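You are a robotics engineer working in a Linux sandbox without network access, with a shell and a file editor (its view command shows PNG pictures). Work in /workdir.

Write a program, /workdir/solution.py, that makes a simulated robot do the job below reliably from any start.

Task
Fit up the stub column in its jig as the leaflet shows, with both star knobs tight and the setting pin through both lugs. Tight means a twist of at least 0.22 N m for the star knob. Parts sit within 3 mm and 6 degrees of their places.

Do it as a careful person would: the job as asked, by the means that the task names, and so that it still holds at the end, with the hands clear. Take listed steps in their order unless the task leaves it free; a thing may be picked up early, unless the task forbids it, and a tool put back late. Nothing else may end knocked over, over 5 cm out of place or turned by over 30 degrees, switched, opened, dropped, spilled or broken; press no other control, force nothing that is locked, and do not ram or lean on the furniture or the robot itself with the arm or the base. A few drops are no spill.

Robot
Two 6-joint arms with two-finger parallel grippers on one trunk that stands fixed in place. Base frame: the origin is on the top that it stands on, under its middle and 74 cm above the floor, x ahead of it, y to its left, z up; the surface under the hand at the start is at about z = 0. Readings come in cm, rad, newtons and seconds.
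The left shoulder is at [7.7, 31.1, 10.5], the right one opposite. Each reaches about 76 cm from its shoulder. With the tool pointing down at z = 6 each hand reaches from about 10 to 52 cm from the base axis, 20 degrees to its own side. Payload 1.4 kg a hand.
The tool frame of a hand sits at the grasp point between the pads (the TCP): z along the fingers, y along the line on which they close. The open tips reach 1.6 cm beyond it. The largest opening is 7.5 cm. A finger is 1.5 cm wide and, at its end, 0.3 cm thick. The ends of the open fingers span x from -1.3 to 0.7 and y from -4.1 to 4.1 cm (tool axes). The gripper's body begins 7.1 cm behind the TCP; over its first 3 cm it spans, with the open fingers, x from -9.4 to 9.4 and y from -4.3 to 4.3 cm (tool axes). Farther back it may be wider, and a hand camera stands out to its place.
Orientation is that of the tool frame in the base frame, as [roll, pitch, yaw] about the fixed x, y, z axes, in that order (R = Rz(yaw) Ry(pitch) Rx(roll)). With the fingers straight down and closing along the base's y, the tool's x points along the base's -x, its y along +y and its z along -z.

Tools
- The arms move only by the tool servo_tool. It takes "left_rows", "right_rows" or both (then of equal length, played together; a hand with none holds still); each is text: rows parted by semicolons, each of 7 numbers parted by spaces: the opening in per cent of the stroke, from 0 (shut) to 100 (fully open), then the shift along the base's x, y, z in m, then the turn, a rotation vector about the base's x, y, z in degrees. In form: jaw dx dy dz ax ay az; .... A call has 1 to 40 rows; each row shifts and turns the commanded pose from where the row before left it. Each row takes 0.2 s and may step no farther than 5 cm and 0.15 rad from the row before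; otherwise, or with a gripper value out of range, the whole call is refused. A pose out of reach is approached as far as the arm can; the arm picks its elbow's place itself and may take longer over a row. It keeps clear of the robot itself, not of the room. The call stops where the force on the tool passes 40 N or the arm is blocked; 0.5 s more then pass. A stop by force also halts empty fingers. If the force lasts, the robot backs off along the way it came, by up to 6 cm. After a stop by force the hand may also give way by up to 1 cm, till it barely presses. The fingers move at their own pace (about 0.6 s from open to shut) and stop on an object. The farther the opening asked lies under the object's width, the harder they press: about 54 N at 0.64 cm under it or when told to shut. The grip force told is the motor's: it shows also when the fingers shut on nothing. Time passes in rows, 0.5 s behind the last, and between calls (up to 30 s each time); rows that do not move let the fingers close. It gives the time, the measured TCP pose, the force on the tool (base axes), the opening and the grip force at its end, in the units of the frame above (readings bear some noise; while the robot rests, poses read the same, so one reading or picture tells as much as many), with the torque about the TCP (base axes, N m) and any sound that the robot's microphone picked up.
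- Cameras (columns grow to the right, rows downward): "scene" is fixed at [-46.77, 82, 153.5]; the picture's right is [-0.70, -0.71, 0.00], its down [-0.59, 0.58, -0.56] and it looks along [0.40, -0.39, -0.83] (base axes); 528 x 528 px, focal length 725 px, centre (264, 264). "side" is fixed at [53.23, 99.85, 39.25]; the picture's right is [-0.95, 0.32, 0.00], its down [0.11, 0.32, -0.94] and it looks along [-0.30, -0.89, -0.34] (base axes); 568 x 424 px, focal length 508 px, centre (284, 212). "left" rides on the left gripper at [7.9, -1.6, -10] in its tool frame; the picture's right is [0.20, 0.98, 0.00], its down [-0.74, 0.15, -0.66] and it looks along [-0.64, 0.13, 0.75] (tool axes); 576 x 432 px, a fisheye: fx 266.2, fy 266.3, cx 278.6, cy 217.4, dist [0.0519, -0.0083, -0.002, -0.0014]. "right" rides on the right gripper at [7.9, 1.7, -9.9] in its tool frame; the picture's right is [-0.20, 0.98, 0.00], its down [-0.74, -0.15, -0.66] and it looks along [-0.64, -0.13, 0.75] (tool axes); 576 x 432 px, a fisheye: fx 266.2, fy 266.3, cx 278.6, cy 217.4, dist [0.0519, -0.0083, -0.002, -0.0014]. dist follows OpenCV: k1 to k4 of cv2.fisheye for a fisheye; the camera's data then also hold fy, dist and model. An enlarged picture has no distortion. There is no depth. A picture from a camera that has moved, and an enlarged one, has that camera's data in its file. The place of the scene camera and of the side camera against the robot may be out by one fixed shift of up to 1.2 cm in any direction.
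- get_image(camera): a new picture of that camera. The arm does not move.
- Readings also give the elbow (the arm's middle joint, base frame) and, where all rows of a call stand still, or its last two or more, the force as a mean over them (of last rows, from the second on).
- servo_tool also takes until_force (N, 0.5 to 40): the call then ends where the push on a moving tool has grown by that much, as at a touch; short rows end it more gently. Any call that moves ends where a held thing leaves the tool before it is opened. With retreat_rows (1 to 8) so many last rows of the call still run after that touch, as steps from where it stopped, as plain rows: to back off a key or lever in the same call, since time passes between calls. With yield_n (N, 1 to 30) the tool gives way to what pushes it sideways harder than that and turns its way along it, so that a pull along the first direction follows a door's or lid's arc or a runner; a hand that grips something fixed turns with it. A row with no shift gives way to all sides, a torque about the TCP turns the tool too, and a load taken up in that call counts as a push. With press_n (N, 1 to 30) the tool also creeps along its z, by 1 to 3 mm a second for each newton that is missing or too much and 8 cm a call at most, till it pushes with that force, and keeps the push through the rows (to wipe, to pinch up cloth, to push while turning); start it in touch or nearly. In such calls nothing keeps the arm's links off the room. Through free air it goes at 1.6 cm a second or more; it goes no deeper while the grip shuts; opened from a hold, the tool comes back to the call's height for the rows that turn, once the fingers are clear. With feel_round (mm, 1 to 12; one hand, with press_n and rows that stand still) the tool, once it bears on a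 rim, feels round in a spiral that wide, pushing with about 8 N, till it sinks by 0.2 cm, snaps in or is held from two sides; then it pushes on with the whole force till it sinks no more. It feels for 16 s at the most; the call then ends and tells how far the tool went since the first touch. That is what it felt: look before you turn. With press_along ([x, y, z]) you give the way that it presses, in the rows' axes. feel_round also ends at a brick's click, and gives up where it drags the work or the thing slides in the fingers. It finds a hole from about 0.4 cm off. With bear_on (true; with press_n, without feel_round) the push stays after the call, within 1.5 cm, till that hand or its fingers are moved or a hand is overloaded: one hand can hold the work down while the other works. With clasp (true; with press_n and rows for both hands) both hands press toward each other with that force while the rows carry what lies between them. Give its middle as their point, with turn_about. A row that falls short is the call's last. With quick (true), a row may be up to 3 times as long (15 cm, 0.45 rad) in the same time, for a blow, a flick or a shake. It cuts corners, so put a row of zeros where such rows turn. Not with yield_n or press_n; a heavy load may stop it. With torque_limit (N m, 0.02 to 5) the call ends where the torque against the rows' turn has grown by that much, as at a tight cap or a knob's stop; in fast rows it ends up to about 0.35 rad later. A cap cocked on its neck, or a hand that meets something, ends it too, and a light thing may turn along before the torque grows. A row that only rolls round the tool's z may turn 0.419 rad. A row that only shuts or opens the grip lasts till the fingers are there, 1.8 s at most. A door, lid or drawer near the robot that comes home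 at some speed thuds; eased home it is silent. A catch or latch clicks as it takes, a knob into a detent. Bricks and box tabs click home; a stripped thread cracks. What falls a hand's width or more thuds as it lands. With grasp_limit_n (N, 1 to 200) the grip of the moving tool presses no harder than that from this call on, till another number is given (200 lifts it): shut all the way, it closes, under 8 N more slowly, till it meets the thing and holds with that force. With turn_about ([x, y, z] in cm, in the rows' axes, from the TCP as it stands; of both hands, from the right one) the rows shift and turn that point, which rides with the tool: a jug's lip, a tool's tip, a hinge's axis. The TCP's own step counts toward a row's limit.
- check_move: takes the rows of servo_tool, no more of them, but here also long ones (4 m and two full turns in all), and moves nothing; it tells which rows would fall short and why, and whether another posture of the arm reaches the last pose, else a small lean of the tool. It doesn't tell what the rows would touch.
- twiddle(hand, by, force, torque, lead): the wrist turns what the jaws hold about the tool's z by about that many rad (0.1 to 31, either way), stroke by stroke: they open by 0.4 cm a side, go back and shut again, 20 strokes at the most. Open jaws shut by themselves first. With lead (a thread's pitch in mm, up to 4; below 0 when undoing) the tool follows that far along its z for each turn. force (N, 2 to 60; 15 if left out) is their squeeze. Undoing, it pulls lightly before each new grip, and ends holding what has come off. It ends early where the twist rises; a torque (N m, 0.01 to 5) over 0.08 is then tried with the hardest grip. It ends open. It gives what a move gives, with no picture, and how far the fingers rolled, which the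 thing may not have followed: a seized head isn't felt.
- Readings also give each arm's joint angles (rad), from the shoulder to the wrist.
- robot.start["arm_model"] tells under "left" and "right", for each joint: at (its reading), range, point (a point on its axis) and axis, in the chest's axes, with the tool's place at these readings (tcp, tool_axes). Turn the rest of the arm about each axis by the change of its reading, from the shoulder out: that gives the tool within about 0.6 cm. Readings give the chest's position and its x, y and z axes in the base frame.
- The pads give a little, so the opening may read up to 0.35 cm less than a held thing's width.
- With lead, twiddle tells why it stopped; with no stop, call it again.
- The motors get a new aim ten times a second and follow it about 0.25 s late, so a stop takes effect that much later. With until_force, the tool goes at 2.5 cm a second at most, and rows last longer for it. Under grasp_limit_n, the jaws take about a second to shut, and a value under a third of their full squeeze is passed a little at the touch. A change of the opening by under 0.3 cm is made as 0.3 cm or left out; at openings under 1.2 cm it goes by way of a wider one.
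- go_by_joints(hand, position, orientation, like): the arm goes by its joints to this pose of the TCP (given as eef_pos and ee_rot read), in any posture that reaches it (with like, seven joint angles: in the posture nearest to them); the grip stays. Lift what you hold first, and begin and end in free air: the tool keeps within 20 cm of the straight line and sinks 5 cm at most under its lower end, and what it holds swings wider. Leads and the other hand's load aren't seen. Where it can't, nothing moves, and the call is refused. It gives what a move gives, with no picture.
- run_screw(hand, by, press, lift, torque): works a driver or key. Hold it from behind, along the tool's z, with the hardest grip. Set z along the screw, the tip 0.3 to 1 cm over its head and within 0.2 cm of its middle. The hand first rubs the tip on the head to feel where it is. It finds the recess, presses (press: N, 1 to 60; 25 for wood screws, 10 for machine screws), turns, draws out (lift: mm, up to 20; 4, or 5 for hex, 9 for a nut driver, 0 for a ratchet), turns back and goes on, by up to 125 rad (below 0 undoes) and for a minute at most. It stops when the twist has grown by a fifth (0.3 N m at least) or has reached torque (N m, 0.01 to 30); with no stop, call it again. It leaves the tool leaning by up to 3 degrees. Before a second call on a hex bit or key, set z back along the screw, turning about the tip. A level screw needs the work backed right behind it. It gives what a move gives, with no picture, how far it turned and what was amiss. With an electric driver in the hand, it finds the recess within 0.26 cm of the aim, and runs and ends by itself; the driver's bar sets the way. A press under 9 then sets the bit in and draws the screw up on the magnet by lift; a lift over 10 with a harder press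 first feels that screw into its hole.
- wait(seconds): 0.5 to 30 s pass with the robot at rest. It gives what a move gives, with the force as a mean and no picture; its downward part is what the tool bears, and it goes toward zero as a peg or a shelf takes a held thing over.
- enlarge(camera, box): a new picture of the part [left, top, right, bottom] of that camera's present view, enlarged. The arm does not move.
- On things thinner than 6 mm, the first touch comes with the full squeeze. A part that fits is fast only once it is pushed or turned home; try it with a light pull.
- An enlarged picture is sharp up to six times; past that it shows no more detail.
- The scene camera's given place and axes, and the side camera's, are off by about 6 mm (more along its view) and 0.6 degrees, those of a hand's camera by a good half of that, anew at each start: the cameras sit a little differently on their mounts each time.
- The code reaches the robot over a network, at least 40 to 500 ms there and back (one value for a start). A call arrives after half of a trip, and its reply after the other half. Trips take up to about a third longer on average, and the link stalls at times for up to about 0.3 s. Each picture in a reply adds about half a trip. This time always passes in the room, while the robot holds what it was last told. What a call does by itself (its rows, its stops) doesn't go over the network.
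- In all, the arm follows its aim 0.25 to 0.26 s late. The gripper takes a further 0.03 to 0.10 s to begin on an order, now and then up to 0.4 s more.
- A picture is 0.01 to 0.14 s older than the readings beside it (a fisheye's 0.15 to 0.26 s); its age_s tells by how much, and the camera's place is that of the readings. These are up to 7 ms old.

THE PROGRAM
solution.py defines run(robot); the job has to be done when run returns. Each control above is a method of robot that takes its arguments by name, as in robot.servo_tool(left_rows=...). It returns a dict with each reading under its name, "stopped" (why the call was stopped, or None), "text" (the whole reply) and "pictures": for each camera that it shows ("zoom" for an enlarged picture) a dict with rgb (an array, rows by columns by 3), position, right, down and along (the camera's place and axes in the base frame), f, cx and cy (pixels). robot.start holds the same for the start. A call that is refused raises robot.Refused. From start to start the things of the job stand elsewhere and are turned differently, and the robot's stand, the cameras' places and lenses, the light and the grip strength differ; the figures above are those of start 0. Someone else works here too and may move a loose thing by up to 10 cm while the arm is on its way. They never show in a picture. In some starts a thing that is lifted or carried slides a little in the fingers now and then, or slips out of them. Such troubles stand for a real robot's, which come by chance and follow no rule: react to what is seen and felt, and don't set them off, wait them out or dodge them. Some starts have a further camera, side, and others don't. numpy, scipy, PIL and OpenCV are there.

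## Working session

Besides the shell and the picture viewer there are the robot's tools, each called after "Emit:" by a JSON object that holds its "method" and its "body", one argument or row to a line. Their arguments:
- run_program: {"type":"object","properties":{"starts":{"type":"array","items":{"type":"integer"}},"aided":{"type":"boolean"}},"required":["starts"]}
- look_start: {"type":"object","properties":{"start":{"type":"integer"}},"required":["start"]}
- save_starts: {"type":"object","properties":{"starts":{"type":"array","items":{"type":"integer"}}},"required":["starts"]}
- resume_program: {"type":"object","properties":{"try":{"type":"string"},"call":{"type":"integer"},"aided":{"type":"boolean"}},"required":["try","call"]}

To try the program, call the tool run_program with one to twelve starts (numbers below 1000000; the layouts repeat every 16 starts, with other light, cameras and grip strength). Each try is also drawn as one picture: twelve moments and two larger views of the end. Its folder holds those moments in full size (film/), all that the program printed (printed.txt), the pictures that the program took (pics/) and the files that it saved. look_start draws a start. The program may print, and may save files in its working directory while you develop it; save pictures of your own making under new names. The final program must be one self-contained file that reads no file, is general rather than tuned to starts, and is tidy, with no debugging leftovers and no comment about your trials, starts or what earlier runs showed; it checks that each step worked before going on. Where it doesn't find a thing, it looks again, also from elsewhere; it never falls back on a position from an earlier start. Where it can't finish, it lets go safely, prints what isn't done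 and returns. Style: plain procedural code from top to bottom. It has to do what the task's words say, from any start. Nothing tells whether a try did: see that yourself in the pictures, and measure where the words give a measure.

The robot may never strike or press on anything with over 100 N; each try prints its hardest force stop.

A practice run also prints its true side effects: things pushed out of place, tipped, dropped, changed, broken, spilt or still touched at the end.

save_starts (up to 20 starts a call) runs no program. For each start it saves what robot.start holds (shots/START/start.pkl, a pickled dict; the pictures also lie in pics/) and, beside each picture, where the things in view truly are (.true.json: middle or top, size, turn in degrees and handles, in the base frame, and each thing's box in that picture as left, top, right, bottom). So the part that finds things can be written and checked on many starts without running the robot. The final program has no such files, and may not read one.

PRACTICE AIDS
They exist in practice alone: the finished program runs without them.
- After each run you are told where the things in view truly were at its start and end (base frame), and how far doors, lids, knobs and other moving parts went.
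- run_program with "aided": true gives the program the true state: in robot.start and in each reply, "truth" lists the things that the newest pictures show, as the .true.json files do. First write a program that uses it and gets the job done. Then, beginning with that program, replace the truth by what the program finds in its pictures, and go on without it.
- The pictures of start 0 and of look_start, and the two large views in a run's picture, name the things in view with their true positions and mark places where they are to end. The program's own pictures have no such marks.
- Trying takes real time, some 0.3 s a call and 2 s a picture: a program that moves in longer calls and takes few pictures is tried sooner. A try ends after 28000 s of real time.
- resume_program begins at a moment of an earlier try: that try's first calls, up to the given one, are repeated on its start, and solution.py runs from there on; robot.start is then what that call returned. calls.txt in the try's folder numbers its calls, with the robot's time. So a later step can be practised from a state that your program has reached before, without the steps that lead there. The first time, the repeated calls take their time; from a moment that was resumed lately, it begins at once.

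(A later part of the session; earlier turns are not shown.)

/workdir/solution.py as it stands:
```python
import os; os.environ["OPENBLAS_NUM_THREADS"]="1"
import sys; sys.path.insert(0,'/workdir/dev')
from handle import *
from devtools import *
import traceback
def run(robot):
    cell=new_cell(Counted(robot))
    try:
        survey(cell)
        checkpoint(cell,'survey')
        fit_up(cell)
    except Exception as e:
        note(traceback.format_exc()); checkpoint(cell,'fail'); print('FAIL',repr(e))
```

```bash
cd /workdir && ls dev && wc -l dev/*.py solution.py
```

```text
G
L
S
__pycache__
arm.py
base.py
c_fit.py
c_model.py
dbg.py
devtools.py
drawb.py
drawl.py
find.py
geo.py
handle.py
kin.py
m.py
m_fing.py
m_fing2.py
m_hold.py
m_jig.py
m_more.py
m_rest.py
m_sole.py
meas.py
parts.py
plan.py
see.py
t1.py
t2.py
t3.py
t4.py
t5.py
t6.py
track.py
why.py
   249 dev/arm.py
    55 dev/base.py
    21 dev/c_fit.py
    31 dev/c_model.py
     8 dev/dbg.py
    27 dev/devtools.py
    17 dev/drawb.py
    16 dev/drawl.py
   214 dev/find.py
   210 dev/geo.py
   538 dev/handle.py
    66 dev/kin.py
    11 dev/m.py
    52 dev/m_fing.py
    71 dev/m_fing2.py
    30 dev/m_hold.py
    29 dev/m_jig.py
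    42 dev/m_more.py
    18 dev/m_rest.py
    19 dev/m_sole.py
    87 dev/meas.py
   108 dev/parts.py
   190 dev/plan.py
    91 dev/see.py
    17 dev/t1.py
    20 dev/t2.py
    15 dev/t3.py
    39 dev/t4.py
     7 dev/t5.py
    15 dev/t6.py
   217 dev/track.py
    26 dev/why.py
    13 solution.py
  2569 total
```

```bash
cd /workdir && cat solution.py && cat dev/geo.py dev/kin.py
```

```text
import os; os.environ["OPENBLAS_NUM_THREADS"]="1"
import sys; sys.path.insert(0,'/workdir/dev')
from handle import *
from devtools import *
import traceback
def run(robot):
    cell=new_cell(Counted(robot))
    try:
        survey(cell)
        checkpoint(cell,'survey')
        fit_up(cell)
    except Exception as e:
        note(traceback.format_exc()); checkpoint(cell,'fail'); print('FAIL',repr(e))
import itertools
import numpy as np
import cv2
from scipy.optimize import least_squares
from scipy.spatial.transform import Rotation

# ---------------------------------------------------------------- poses (cm, degrees)

def pose(position=(0, 0, 0), rotation=None):
    M = np.eye(4)
    M[:3, 3] = position
    if rotation is not None:
        M[:3, :3] = rotation
    return M


def shift(x=0.0, y=0.0, z=0.0):
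    return pose((x, y, z))


def turn(axis, degrees):
    return pose(rotation=Rotation.from_euler(axis, degrees, degrees=True).as_matrix())


def flat(x, y, z, yaw):
    return shift(x, y, z) @ turn('z', yaw)


def inverse(M):
    return pose(-M[:3, :3].T @ M[:3, 3], M[:3, :3].T)


def apply(M, points):
    return np.asarray(points, float) @ M[:3, :3].T + M[:3, 3]


def from_twist(v):
    return pose(v[:3], Rotation.from_rotvec(v[3:]).as_matrix())


def to_twist(M):
    return np.r_[M[:3, 3], Rotation.from_matrix(M[:3, :3]).as_rotvec()]


def yaw_of(M):
    return np.degrees(np.arctan2(M[1, 0], M[0, 0]))


def wrap(angle, period=360.0):
    return (angle + period / 2) % period - period / 2


def unit(v):
    return v / (np.linalg.norm(v, axis=-1, keepdims=True) + 1e-12)


# ---------------------------------------------------------------- cameras

def camera_pose(picture):
    u, _, vt = np.linalg.svd(np.array([picture['right'], picture['down'], picture['along']], float).T)
    return pose(picture['position'], u @ vt)


def project(picture, P):
    """Pixels of points given in the camera's own frame."""
    if 'dist' not in picture:
        return picture['f'] * P[..., :2] / np.maximum(P[..., 2:], 1e-3) + (picture['cx'], picture['cy'])
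    r = np.hypot(P[..., 0], P[..., 1]) + 1e-9
    angle = np.minimum(np.arctan2(r, P[..., 2]), 1.5)
    k, a = picture['dist'], angle * angle
    scale = angle * (1 + a * (k[0] + a * (k[1] + a * (k[2] + a * k[3])))) / r
    return P[..., :2] * scale[..., None] * (picture['f'], picture['fy']) + (picture['cx'], picture['cy'])


def sight(picture, pixels):
    """Unit rays of pixels, in the camera's own frame."""
    xy = (np.asarray(pixels, float) - (picture['cx'], picture['cy'])) / (picture['f'], picture.get('fy', picture['f']))
    if 'dist' not in picture:
        return unit(np.concatenate([xy, np.ones_like(xy[..., :1])], -1))
    r = np.linalg.norm(xy, axis=-1, keepdims=True) + 1e-9
    angle, k = r.copy(), picture['dist']
    for _ in range(8):
        a = angle * angle
        angle = r / (1 + a * (k[0] + a * (k[1] + a * (k[2] + a * k[3]))))
    return np.concatenate([xy / r * np.sin(angle), np.cos(angle)], -1)


def on_level(picture, camera, pixels, z):
    d = sight(picture, pixels) @ camera[:3, :3].T
    return camera[:3, 3] + d * ((z - camera[2, 3]) / np.minimum(d[..., 2], -1e-3))[..., None]


# ---------------------------------------------------------------- solids

def solid(faces):
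    """A mesh from plane faces; each is a list of loops, the outer one anticlockwise from outside."""
    triangles, owner, normals, sides = [], [], [], {}
    for loops in faces:
        outer = np.array(loops[0], float)
        normal = unit(np.cross(outer, np.roll(outer, -1, 0)).sum(0))
        for loop in loops:
            loop = np.array(loop, float)
            for i in range(1, len(loop) - 1):
                triangles.append(loop[[0, i, i + 1]])
                owner.append(len(normals))
            for a, b in zip(loop, np.roll(loop, -1, 0)):
                key = frozenset((tuple(a.round(6)), tuple(b.round(6))))
                sides.setdefault(key, [a, b]).append(normal)
        normals.append(normal)
    edges = np.array([s for s in sides.values() if len(s) == 4])
    return {'triangles': np.array(triangles), 'owner': np.array(owner), 'normals': np.array(normals)[owner],
            'edges': edges[:, :2], 'beside': edges[:, 2:]}


def anticlockwise(outline):
    p = np.array(outline, float)
    q = np.roll(p, -1, 0)
    return p if (p[:, 0] * q[:, 1] - p[:, 1] * q[:, 0]).sum() > 0 else p[::-1]


def prism(outline, z0, z1, holes=()):
    loops = [anticlockwise(outline)] + [anticlockwise(h)[::-1] for h in holes]
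    faces = [[[(x, y, z1) for x, y in loop] for loop in loops], [[(x, y, z0) for x, y in loop[::-1]] for loop in loops]]
    for loop in loops:
        for a, b in zip(loop, np.roll(loop, -1, 0)):
            faces.append([[(*a, z0), (*b, z0), (*b, z1), (*a, z1)]])
    return solid(faces)


def loft(rings):
    """A solid through rings of points, each anticlockwise about the way to the next."""
    faces = [[rings[0][::-1]], [rings[-1]]]
    for low, high in zip(rings, rings[1:]):
        for i in range(len(low)):
            faces.append([[low[i - 1], low[i], high[i], high[i - 1]]])
    return solid(faces)


def circle(x, y, radius, n=20):
    a = np.arange(n) * 2 * np.pi / n
    return np.c_[x + radius * np.cos(a), y + radius * np.sin(a)]


def oblong(x, y, length, width, chamfer=0.0):
    a, b, c = length / 2, width / 2, chamfer
    if not c:
        return np.array([(-a, -b), (a, -b), (a, b), (-a, b)]) + (x, y)
    return np.array([(c - a, -b), (a - c, -b), (a, c - b), (a, b - c), (a - c, b), (c - a, b), (-a, b - c), (-a, c - b)]) + (x, y)


def lathe(x, y, profile, n=20):
    return loft([[(*p, z) for p in circle(x, y, radius, n)] for radius, z in profile])


def moved(mesh, M):
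    R = M[:3, :3].T
    return dict(mesh, triangles=apply(M, mesh['triangles']), edges=apply(M, mesh['edges']),
                normals=mesh['normals'] @ R, beside=mesh['beside'] @ R)


def joined(meshes):
    first = np.cumsum([0] + [m['owner'][-1] + 1 for m in meshes])
    whole = {key: np.concatenate([m[key] for m in meshes]) for key in ('triangles', 'normals', 'edges', 'beside')}
    return dict(whole, owner=np.concatenate([m['owner'] + n for m, n in zip(meshes, first)]))


def hidden(points, mesh, eye, slack=0.04):
    """Which points the mesh hides from the eye; all three are in one frame."""
    corners = mesh['triangles'] - eye
    depth = np.einsum('ij,ij->i', corners[:, 0], mesh['normals'])
    front = depth < 0
    covered = np.zeros(len(points), bool)
    if not front.any() or not len(points):
        return covered
    corners, normals, depth = corners[front], mesh['normals'][front], depth[front]
    distance = np.linalg.norm(points - eye, axis=1)
    rays = (points - eye) / distance[:, None]
    spokes = unit(corners.reshape(-1, 3))
    middle = unit(spokes.mean(0))
    cone = (spokes @ middle).min()
    near = np.flatnonzero(rays @ middle >= (cone if cone > 0 else -1))
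    rays = rays[near] + (1.1e-6, 2.3e-6, 0.7e-6)
    above = sum((rays @ np.cross(corners[:, i - 1], corners[:, i]).T > 0).astype(np.int8) for i in range(3))
    starts = np.flatnonzero(np.diff(mesh['owner'][front], prepend=-1))
    winding = np.add.reduceat((above == 0).astype(np.int8) - (above == 3), starts, axis=1)
    reach = depth[starts] / np.minimum(rays @ normals[starts].T, -1e-9)
    covered[near] = ((winding != 0) & (reach < distance[near, None] - slack)).any(1)
    return covered


#DEV{
import os, pickle, time
cv2.setNumThreads(1)
np.set_printoptions(precision=2, suppress=True, linewidth=200)
def note(*a):
    with open('log.txt', 'a') as f:
        print(*[round(float(x), 2) if isinstance(x, (float, np.floating)) else x for x in a], file=f)
SNAPS=[0]
def snap(scene, views, label):
    from track import outline
    ims=[]
    for pic,cam in views:
        im=pic['rgb'][:,:,::-1].copy(); s=outline(scene,pic,cam,4)
        cols=[(0,255,0),(0,255,255),(255,0,255),(255,255,0),(0,128,255)]; names=list(scene)
        for o,(u,v) in zip(s['owner'],s['pixels']): im[int(v),int(u)]=cols[names.index(o)%5]
        ims.append(np.pad(im,((0,576-im.shape[0]),(0,0),(0,0))))
    SNAPS[0]+=1; os.makedirs('snaps',exist_ok=True)
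    cv2.imwrite(f'snaps/{SNAPS[0]:03d}.jpg',np.hstack(ims),[1,92]); return SNAPS[0]
from devtools import checkpoint
#DEV}
from geo import *

# ---------------------------------------------------------------- the arms

SIDE = {'left': 1.0, 'right': -1.0}
DOWN = pose(rotation=np.diag([-1.0, 1.0, -1.0]))
UPPER_ARM, FOREARM, WRIST = 26.4, (24.5, 6.0), 7.4
DRAWN = {hand: {'foot': np.array([6, 30 * side, 10.5]), 'pads': np.array([-4.4, 0, -16.63])} for hand, side in SIDE.items()}
LOWEST = np.array([-2.5, -1.536, 0.035, -1.536, -1.536, -2.06])
HIGHEST = np.array([2.5, 2.059, 3.054, 1.536, 1.536, 2.06])


def spin(axis, angle):
    i, j = (axis + 1) % 3, (axis + 2) % 3
    M = np.zeros(np.shape(angle) + (4, 4))
    M[..., axis, axis] = M[..., 3, 3] = 1
    M[..., i, i] = M[..., j, j] = np.cos(angle)
    M[..., j, i] = np.sin(angle)
    M[..., i, j] = -M[..., j, i]
    return M


def links(arm, q):
    """The frames of the six joints and of the tool, for one set of angles or for many."""
    frames = [pose(arm['foot']) @ spin(2, q[..., 0])]
    frames.append(frames[-1] @ shift(2) @ spin(1, q[..., 1]))
    frames.append(frames[-1] @ shift(z=UPPER_ARM) @ spin(1, q[..., 2] - np.pi / 2))
    frames.append(frames[-1] @ shift(FOREARM[0], 0, FOREARM[1]) @ spin(1, q[..., 3] - np.pi / 2))
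    frames.append(frames[-1] @ shift(z=-WRIST) @ spin(0, q[..., 4]))
    frames.append(frames[-1] @ spin(2, q[..., 5]))
    return frames + [frames[-1] @ pose(arm['pads']) @ DOWN]


def jacobian(arm, q):
    frames = links(arm, q)
    axes = np.array([frame[:3, axis] for frame, axis in zip(frames, (2, 1, 1, 1, 0, 2))])
    levers = frames[-1][:3, 3] - np.array([frame[:3, 3] for frame in frames[:6]])
    return np.vstack([np.cross(axes, levers).T, axes.T])


def joints_for(arm, tool):
    """The joint angles for a tool pose, limits aside; None beyond the arm's length."""
    wrist = tool @ DOWN @ pose(-arm['pads'])
    x, y, z = wrist[:3, 3] - arm['foot']
    yaw = np.arctan2(y, x)
    R = spin(2, -yaw)[:3, :3] @ wrist[:3, :3]
    pitch = np.arctan2(R[0, 2], R[2, 2])
    r, z = np.hypot(x, y) - 2 + WRIST * np.sin(pitch), z + WRIST * np.cos(pitch)
    forearm = np.hypot(*FOREARM)
    cosine = (r * r + z * z - UPPER_ARM ** 2 - forearm ** 2) / (2 * UPPER_ARM * forearm)
    if abs(cosine) > 1:
        return None
    bend = np.arccos(cosine)
    shoulder = np.arctan2(r, z) - np.arctan2(forearm * np.sin(bend), UPPER_ARM + forearm * cosine)
    elbow = bend + np.arctan2(FOREARM[1], FOREARM[0])
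    return np.array([yaw, shoulder, elbow, pitch + np.pi - shoulder - elbow,
                     -np.arcsin(np.clip(R[1, 2], -1, 1)), np.arctan2(R[1, 0], R[1, 1])])


def aimed(position, heading, lean=0.0):
    """A tool pose whose camera looks toward the heading; the fingers lean forward from straight down."""
    return flat(*position, heading) @ turn('y', -lean) @ DOWN


def tool_read(reply, hand):
    return pose(reply[hand + '_eef_pos'], Rotation.from_euler('xyz', reply[hand + '_ee_rot']).as_matrix())
```

```bash
cd /workdir && cat dev/track.py dev/parts.py
```

```text
from kin import *

# ---------------------------------------------------------------- fitting edges of known shapes to pictures
# A scene maps names to nodes. A node stands at a pose in its parent's frame and may be moved by the fit;
# its doubt is a 6 x 6 root of the covariance of that pose.

ROUNDING = 0.012


def doubt(x=0.0, y=0.0, z=0.0, roll=0.0, pitch=0.0, yaw=0.0):
    return np.diag([x, y, z, *np.radians([roll, pitch, yaw])])


def node(parent, at, mesh=None, root=None, traced=True):
    return {'parent': parent, 'at': at, 'mesh': mesh, 'root': root, 'traced': traced, 'u': np.zeros(6)}


def lineage(scene, name):
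    return [] if name is None else [name] + lineage(scene, scene[name]['parent'])


def local(n):
    return n['at'] if n['root'] is None else n['at'] @ from_twist(n['root'] @ n['u'])


def placed(scene, name):
    return np.eye(4) if name is None else placed(scene, scene[name]['parent']) @ local(scene[name])


def gradients(picture, blur):
    """Colour gradients of the picture, in units of what counts as a clear edge."""
    store = picture.setdefault('gradients', {})
    if blur not in store:
        image = cv2.GaussianBlur(16 * np.sqrt(picture['rgb'].astype(np.float32) + 6), (0, 0), blur)
        gx, gy = cv2.Sobel(image, -1, 1, 0), cv2.Sobel(image, -1, 0, 1)
        grain = np.median(np.linalg.norm(gx[::5, ::5], axis=2))
        clear = max(3.5 * grain, 36 / (blur + 0.5))
        store[blur] = gx / clear, gy / clear
    return store[blur]


def in_picture(picture, pixels, border=3):
    height, width = picture['rgb'].shape[:2]
    inside = ((pixels > border) & (pixels < (width - border, height - border))).all(-1)
    if 'dist' in picture:
        inside &= np.linalg.norm(pixels - (picture['cx'], picture['cy']), axis=-1) < 1.03 * picture['f']
    return inside


def edge_points(picture, mesh, M, spacing):
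    """Points along the mesh's edges that face the camera, with their ways, in the mesh's frame, and their edges' numbers."""
    edges, beside = mesh['edges'], mesh['beside']
    facing = np.einsum('ijk,ik->ij', beside, inverse(M)[:3, 3] - edges.mean(1)) > 0
    sharp = np.einsum('ij,ij->i', beside[:, 0], beside[:, 1]) < 0.8
    edges = edges[np.where(sharp, facing.any(1), facing[:, 0] != facing[:, 1])]
    ends = unit(apply(M, edges))
    length = picture['f'] * np.linalg.norm(ends[:, 1] - ends[:, 0], axis=1) / spacing
    marks = np.arange(0.5, length.sum())
    which = np.searchsorted(np.cumsum(length), marks)
    part = (np.cumsum(length)[which] - marks) / length[which]
    way = edges[which, 1] - edges[which, 0]
    points = edges[which, 0] + way * part[:, None]
    seen = apply(M, points)
    keep = (seen[:, 2] > 1) & in_picture(picture, project(picture, seen))
    return points[keep], unit(way[keep]), which[keep]


def outline(scene, picture, camera, spacing):
    """The edge points that the camera should see: owner, place in the owner's frame, pixel and normal."""
    to_camera = inverse(placed(scene, camera))
    frames = {name: to_camera @ placed(scene, name) for name, n in scene.items() if n['mesh'] is not None}
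    owner, edge, own, points, ways = [], [], [], [], []
    for name, M in frames.items():
        if scene[name]['traced']:
            P, way, which = edge_points(picture, scene[name]['mesh'], M, spacing)
            owner += [name] * len(P)
            edge += list(which)
            own.append(P)
            points.append(apply(M, P))
            ways.append(way @ M[:3, :3].T)
    owner, own, points, ways = np.array(owner, str), np.vstack(own), np.vstack(points), np.vstack(ways)
    keep = np.ones(len(points), bool)
    for name, M in frames.items():
        back = inverse(M)
        keep[keep] = ~hidden(apply(back, points[keep]), scene[name]['mesh'], back[:3, 3])
    pixels = project(picture, points[keep])
    along = unit(project(picture, points[keep] + 0.01 * ways[keep]) - pixels)
    return {'owner': owner[keep], 'edge': np.array(edge)[keep], 'own': own[keep], 'points': points[keep], 'pixels': pixels,
            'normals': np.c_[-along[:, 1], along[:, 0]]}


def edges_near(picture, pixels, normals, radius):
    """Offsets along each normal, and strengths, of the best few edges that run the right way."""
    gx, gy = gradients(picture, 0.8 if radius < 8 else 1.4)
    steps = np.arange(-radius - 1, radius + 2)
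    along = np.c_[normals[:, 1], -normals[:, 0]]
    across_sum = along_sum = 0
    for aside in (-1.5, 0, 1.5):
        at = (pixels[:, None] + normals[:, None] * steps[:, None] + along[:, None] * aside - 0.5).astype(np.float32)
        x, y = (cv2.remap(g, at[..., 0], at[..., 1], cv2.INTER_LINEAR) for g in (gx, gy))
        across_sum = across_sum + x * normals[:, :1, None] + y * normals[:, 1:, None]
        along_sum = along_sum + x * along[:, :1, None] + y * along[:, 1:, None]
    g = np.linalg.norm(across_sum, axis=2) / 3
    clean = g - np.linalg.norm(along_sum, axis=2) / 2
    before, here, after = g[:, :-2], g[:, 1:-1], g[:, 2:]
    strength = np.where((here >= after) & (here > before) & (clean[:, 1:-1] > 0.25), clean[:, 1:-1], 0)
    offsets = steps[1:-1] + 0.5 * (before - after) / np.minimum(before - 2 * here + after, -1e-6)
    best = np.argsort(-strength, axis=1)[:, :4]
    strength = np.take_along_axis(strength, best, 1)
    return np.take_along_axis(offsets, best, 1).clip(-99, 99), strength / np.sqrt(1 + strength ** 2)


def fit(scene, views, radii, spacing=5):
    """Moves the doubtful nodes onto the edges in the views, each a picture and its camera's node."""
    free = [name for name, n in scene.items() if n['root'] is not None]
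    for radius in radii:
        found = []
        for picture, camera in views:
            seen = outline(scene, picture, camera, spacing)
            if len(seen['own']):
                found.append((picture, camera, seen, *edges_near(picture, seen['pixels'], seen['normals'], radius)))
        for width in radius * np.array([0.6, 0.45, 0.33, 0.25]):
            H = np.eye(6 * len(free))
            b = -np.concatenate([scene[name]['u'] for name in free])
            poses = {name: placed(scene, name) for name in scene}
            support = {}
            for picture, camera, seen, offsets, strengths in found:
                to_camera = inverse(poses[camera])
                for name in np.unique(seen['owner']):
                    rows = seen['owner'] == name
                    P, normals = apply(to_camera @ poses[name], seen['own'][rows]), seen['normals'][rows]
                    pixels = project(picture, P)
                    slope = np.stack([((project(picture, P + step) - pixels) * normals).sum(1) for step in 1e-3 * np.eye(3)], 1) * 1e3
                    misses = offsets[rows] - ((pixels - seen['pixels'][rows]) * normals).sum(1)[:, None]
                    likely = strengths[rows] * np.exp(-0.5 * (misses / width) ** 2)
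                    pick = np.arange(len(P)), likely.argmax(1)
                    weight = likely[pick] / (likely[pick] + 0.25) / max(width, 1.0) ** 2
                    carriers, eyes = lineage(scene, name), lineage(scene, camera)
                    J = np.zeros((len(P), len(b)))
                    for k, other in enumerate(free):
                        sign = (other in carriers) - (other in eyes)
                        if sign:
                            M = to_camera @ poses[other]
                            pull = slope @ M[:3, :3]
                            J[:, 6 * k:6 * k + 6] = sign * np.c_[pull, np.cross(apply(inverse(M), P), pull)] @ scene[other]['root']
                    # The points of one edge share an error, as edges are a little rounded.
                    terms = np.c_[J, misses[pick]]
                    starts = np.flatnonzero(np.diff(seen['edge'][rows], prepend=-1))
                    sums = np.add.reduceat(terms * weight[:, None], starts)
                    blunt = (ROUNDING * np.linalg.norm(slope, axis=1, keepdims=True)) ** 2
                    shared = np.add.reduceat(weight, starts) + 1 / blunt[starts, 0]
                    products = terms.T @ (terms * weight[:, None]) - sums.T @ (sums / shared[:, None])
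                    H += products[:-1, :-1]
                    b += products[:-1, -1]
                    matched = (strengths[rows] * np.exp(-0.5 * misses ** 2 / (1 + blunt))).max(1).sum()
                    support[name] = support.get(name, 0) + np.array([matched, len(P)])
            for name, step in zip(free, np.linalg.solve(H, b).reshape(-1, 6)):
                scene[name]['u'] = scene[name]['u'] + step
    covariance = np.linalg.inv(H)
    for k, name in enumerate(free):
        root = scene[name]['root']
        scene[name]['covariance'] = root @ covariance[6 * k:6 * k + 6, 6 * k:6 * k + 6] @ root.T
    for name, n in scene.items():
        n['matched'], n['expected'] = support.get(name, (0.0, 0.0))


def edge_maps(picture, blur):
    """For each of eight directions, how near each pixel is to an edge across that direction, from 0 to 255."""
    if 'maps' not in picture:
        gx, gy = gradients(picture, 0.8)
        xx, xy, yy = (gx * gx).sum(2), (gx * gy).sum(2), (gy * gy).sum(2)
        picture['maps'] = []
        for angle in np.arange(8) * np.pi / 8:
            c, s = np.float32(np.cos(angle)), np.float32(np.sin(angle))
            across = np.maximum(c * c * xx + 2 * c * s * xy + s * s * yy, 0)
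            strength = np.maximum(np.sqrt(across) - 1.5 * np.sqrt(np.maximum(xx + yy - across, 0)) - 0.2, 0)
            picture['maps'].append((255 * strength / (1 + strength)).astype(np.uint8))
    reach = np.ones((2 * int(blur / 2) + 1,) * 2, np.uint8)
    maps = np.array([cv2.GaussianBlur(cv2.dilate(m, reach), (0, 0), blur) for m in picture['maps']])
    maps[:, [0, -1]] = maps[:, :, [0, -1]] = 0
    return maps


def search(scene, name, picture, camera, blurs=(6, 4, 2.5, 1.5, 1), count=1500):
    """Tries many poses of one node within its doubt and moves it to the one that meets most edges."""
    n = scene[name]
    seen = outline(scene, picture, camera, 4)
    is_eye = name in lineage(scene, camera)
    rows = np.flatnonzero([(name in lineage(scene, owner)) != is_eye for owner in seen['owner']])
    if len(rows) < 8:
        return
    rows = rows[np.linspace(0, len(rows) - 1, min(len(rows), 260)).astype(int)]
    bins = np.round(np.arctan2(seen['normals'][rows, 1], seen['normals'][rows, 0]) / (np.pi / 8)).astype(int) % 8
    to_camera = inverse(placed(scene, camera))
    rest = to_camera @ placed(scene, n['parent']) @ n['at']
    now = to_camera @ placed(scene, name)
    own = apply(inverse(rest if is_eye else now), seen['points'][rows])
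    height, width = picture['rgb'].shape[:2]
    rng = np.random.default_rng(0)
    used = np.abs(n['root']).sum(0) > 0
    tries = np.vstack([n['u'], rng.normal(size=(2 * count, 6)) * used])
    for blur in blurs:
        maps = edge_maps(picture, blur)
        for _ in range(2):
            twists = tries @ n['root'].T
            R = Rotation.from_rotvec(twists[:, 3:]).as_matrix()
            if is_eye:
                P = apply(now, (own - twists[:, None, :3]) @ R)
            else:
                P = apply(rest, own @ R.transpose(0, 2, 1) + twists[:, None, :3])
            pixels = project(picture, P).astype(int)
            score = maps[bins, pixels[..., 1].clip(0, height - 1), pixels[..., 0].clip(0, width - 1)].mean(1) / 255
            order = np.argsort(0.002 * (tries ** 2).sum(1) - score)
            best = tries[order[:max(count // 25, 12)]]
            first, second, third = (best[rng.integers(len(best), size=count)] for _ in range(3))
            tries = np.vstack([best, first + rng.uniform(0.1, 0.7, (count, 1)) * (second - third)])
    n['u'] = best[0]
from track import *

# ---------------------------------------------------------------- the shapes of things
# Each thing's frame lies on the face that it rests on. Blocks are what the arms keep clear of.

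BOTH = (-1, 1)
UPRIGHT = turn('x', 90)
BOARD = turn('y', -32)


def jig_mesh():
    solids = [prism(oblong(0, 0, 19, 30, 0.4), 0, 2, [circle(a * 7.8, y, 0.8, 14) for a in BOTH for y in range(-10, 11, 5)])]
    for a in BOTH:
        solids += [lathe(a * 4.8, -a * 4.8, [(0.65, 2), (0.65, 2.9), (0.3, 3.72)], 14),
                   lathe(a * 4.5, a * 9, [(0.5, 2), (0.5, 4.62)], 14),
                   prism(oblong(a * 4.5, a * 12.1, 3.55, 1.8), 2, 2.58)]
        for b in BOTH:
            solids += [prism(oblong(a * 4.5 + b * 1.565, a * 12.1, 0.4, 1.55), 2.58, 3.2),
                       prism(circle(a * 8.1, b * 13.6, 0.5, 14), 2, 2.03)]
    return joined(solids)


def holder_mesh():
    slots = [oblong(-4.25, 7.5 - 5 * k, 2.1, 0.7) for k in range(4)] + [oblong(4.25, 7.5 - 5 * k, 2.5, 0.7) for k in range(2)]
    solids = [prism(oblong(0, 0, 15.5, 20), 0, 2, slots)]
    for a in BOTH:
        solids.append(prism(oblong(4.25 + a * 2.3, -5.5, 0.8, 4), 2, 2.8))
        solids += [prism(oblong(4.25 + a * 2.3, -5.5 + b * 1.06, 0.8, 0.58), 2.8, 3.2) for b in BOTH]
    return joined(solids)


def rest_mesh():
    return joined([prism(oblong(0, 0, 15, 23.5), 0, 0.8)] + [prism(oblong(a * 3.05, 0, 1, 22.5), 0.8, 2) for a in BOTH])


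def sole_mesh():
    holes = [oblong(0, 0, 5.1, 5.1)] + [circle(a * 4.8, b * 4.8, 0.705, 16) for a in BOTH for b in BOTH]
    holes += [oblong(a * 4.5, 0, 2, 0.66) for a in BOTH] + [oblong(0, a * 4.5, 0.66, 2) for a in BOTH]
    return prism(oblong(0, 0, 13, 13, 0.2), 0, 0.6, holes)


def head_mesh():
    holes = [oblong(a * 2.35, 0, 0.4, 2.1) for a in BOTH] + [oblong(0, a * 1.6, 2.4, 0.66) for a in BOTH]
    return prism(oblong(0, 0, 9.4, 5.6, 0.2), 0, 0.6, holes)


def post_mesh():
    tube = prism(oblong(0, 0, 5, 5, 0.2), 0, 10, [oblong(0, 0, 4.4, 4.4, 0.1)])
    return joined([tube] + [prism(oblong(a * 2.35, 0, 0.3, 2), 10, 10.6) for a in BOTH])


def knob_mesh():
    angle = np.arange(36) * np.pi / 18
    radius = 1.8 + 0.2 * np.cos(6 * angle)
    star = np.c_[radius * np.cos(angle), radius * np.sin(angle)]
    return joined([prism(star, 0.87, 2.4, [circle(0, 0, 0.55)]), lathe(0, 0, [(1.15, 0), (1.15, 0.87)], 24)])


def tabbed(profile, tab, holes=()):
    """An upright plate whose profile begins and ends on its foot, with a tab below."""
    half = [(tab / 2 - 0.05, -0.56), (tab / 2, -0.42), (tab / 2, 0)]
    under = [(-x, z) for x, z in half[::-1]] + half
    return moved(prism(under + profile, -0.29, 0.29, holes), UPRIGHT)


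MESH = {
    'jig': jig_mesh(), 'holder': holder_mesh(), 'rest': rest_mesh(),
    'leaflet': moved(prism(oblong(0, 0, 0.3, 42), 0, 30), inverse(BOARD)),
    'sole': sole_mesh(), 'head': head_mesh(), 'post': post_mesh(), 'knob': knob_mesh(),
    'strap': prism(oblong(0, 0, 7, 2.4, 0.2), 0, 1, [circle(0, 0, 0.58)]),
    'gusset': tabbed([(1.8, 0), (1.8, 1.15), (-0.3, 6), (-1.9, 6), (-1.9, 0.6), (-1.3, 0)], 1.9),
    'lug': tabbed([(2.2, 0), (2.2, 4.1), (1.9, 4.4), (-1.9, 4.4), (-2.2, 4.1), (-2.2, 0)], 2.3, [circle(0, 2.6, 0.7)]),
    'pin': moved(lathe(0, 0, [(0.35, -4.5), (0.627, -3.6), (0.627, 3.6), (0.35, 4.5)], 24), turn('y', 90))}


def block(x, y, length, width, low, high, frame=np.eye(4)):
    return frame @ shift(x, y, (low + high) / 2), np.array([length, width, high - low]) / 2


BLOCKS = {
    'jig': [block(0, 0, 19, 30, 0, 2)] + [b for a in BOTH for b in (
        block(a * 4.8, -a * 4.8, 1.2, 1.2, 2, 3.7), block(a * 4.5, a * 9, 1, 1, 2, 4.6), block(a * 4.5, a * 12.1, 3.6, 1.8, 2, 3.2))],
    'holder': [block(0, 0, 15.5, 20, 0, 2)] + [b for a in BOTH for b in (
        block(4.25 + a * 2.3, -5.5, 0.8, 4, 2, 2.8), block(4.25 + a * 2.3, -5.5, 0.8, 2.7, 2.8, 3.2))],
    'rest': [block(0, 0, 15, 23.5, 0, 0.8)] + [block(a * 3.05, 0, 1, 22.5, 0.8, 2) for a in BOTH],
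    'leaflet': [block(5, 0, 11, 43, 0, 31, inverse(BOARD)), block(10, 0, 20, 43, 0, 1)],
    'sole': [block(0, 0, 13, 13, 0, 0.6)], 'head': [block(0, 0, 9.4, 5.6, 0, 0.6)],
    'post': [block(0, 0, 5, 5, 0, 10), block(0, 0, 5, 2, 10, 10.6)],
    'knob': [block(0, 0, 3.8, 3.8, 0, 2.4)], 'strap': [block(0, 0, 7, 2.4, 0, 1)],
    'gusset': [block(-0.05, 0, 3.7, 0.6, -0.6, 2.5), block(-0.35, 0, 3.1, 0.6, 2.5, 4.2), block(-0.7, 0, 2.4, 0.6, 4.2, 6)],
    'lug': [block(0, 0, 4.4, 0.6, -0.6, 4.4)], 'pin': [block(0, 0, 9, 1.2, -0.6, 0.6)]}

# A finger's sections in the tool frame: z, front, back, and its inner and outer side beyond the opening.
FINGER = [(-6.3, 0.55, -7.9, 0.4, 2.7), (-3.3, 0.42, -5.18, 0.216, 1.646), (-1.09, 0.37, -3.2, 0.085, 0.76),
          (0.2, 0.36, -2.03, 0.005, 0.538), (1.6, 0.37, -0.756, 0.0, 0.285)]
PALM = prism(oblong(-4.3, 0, 10.6, 9.8), -16, -6.3)


def fingers_mesh(opening, spare=0.0):
    fingers = []
    for side in BOTH:
        rings = []
        for z, front, back, inner, outer in FINGER:
            ring = [(back - spare, inner - spare), (front + spare, inner - spare),
                    (front + spare, outer + spare), (back - spare, inner + 0.25 + spare)]
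            rings.append([(x, side * (opening / 2 + y), z + spare) for x, y in ring[::side]])
        fingers.append(loft(rings))
    return joined(fingers)
```

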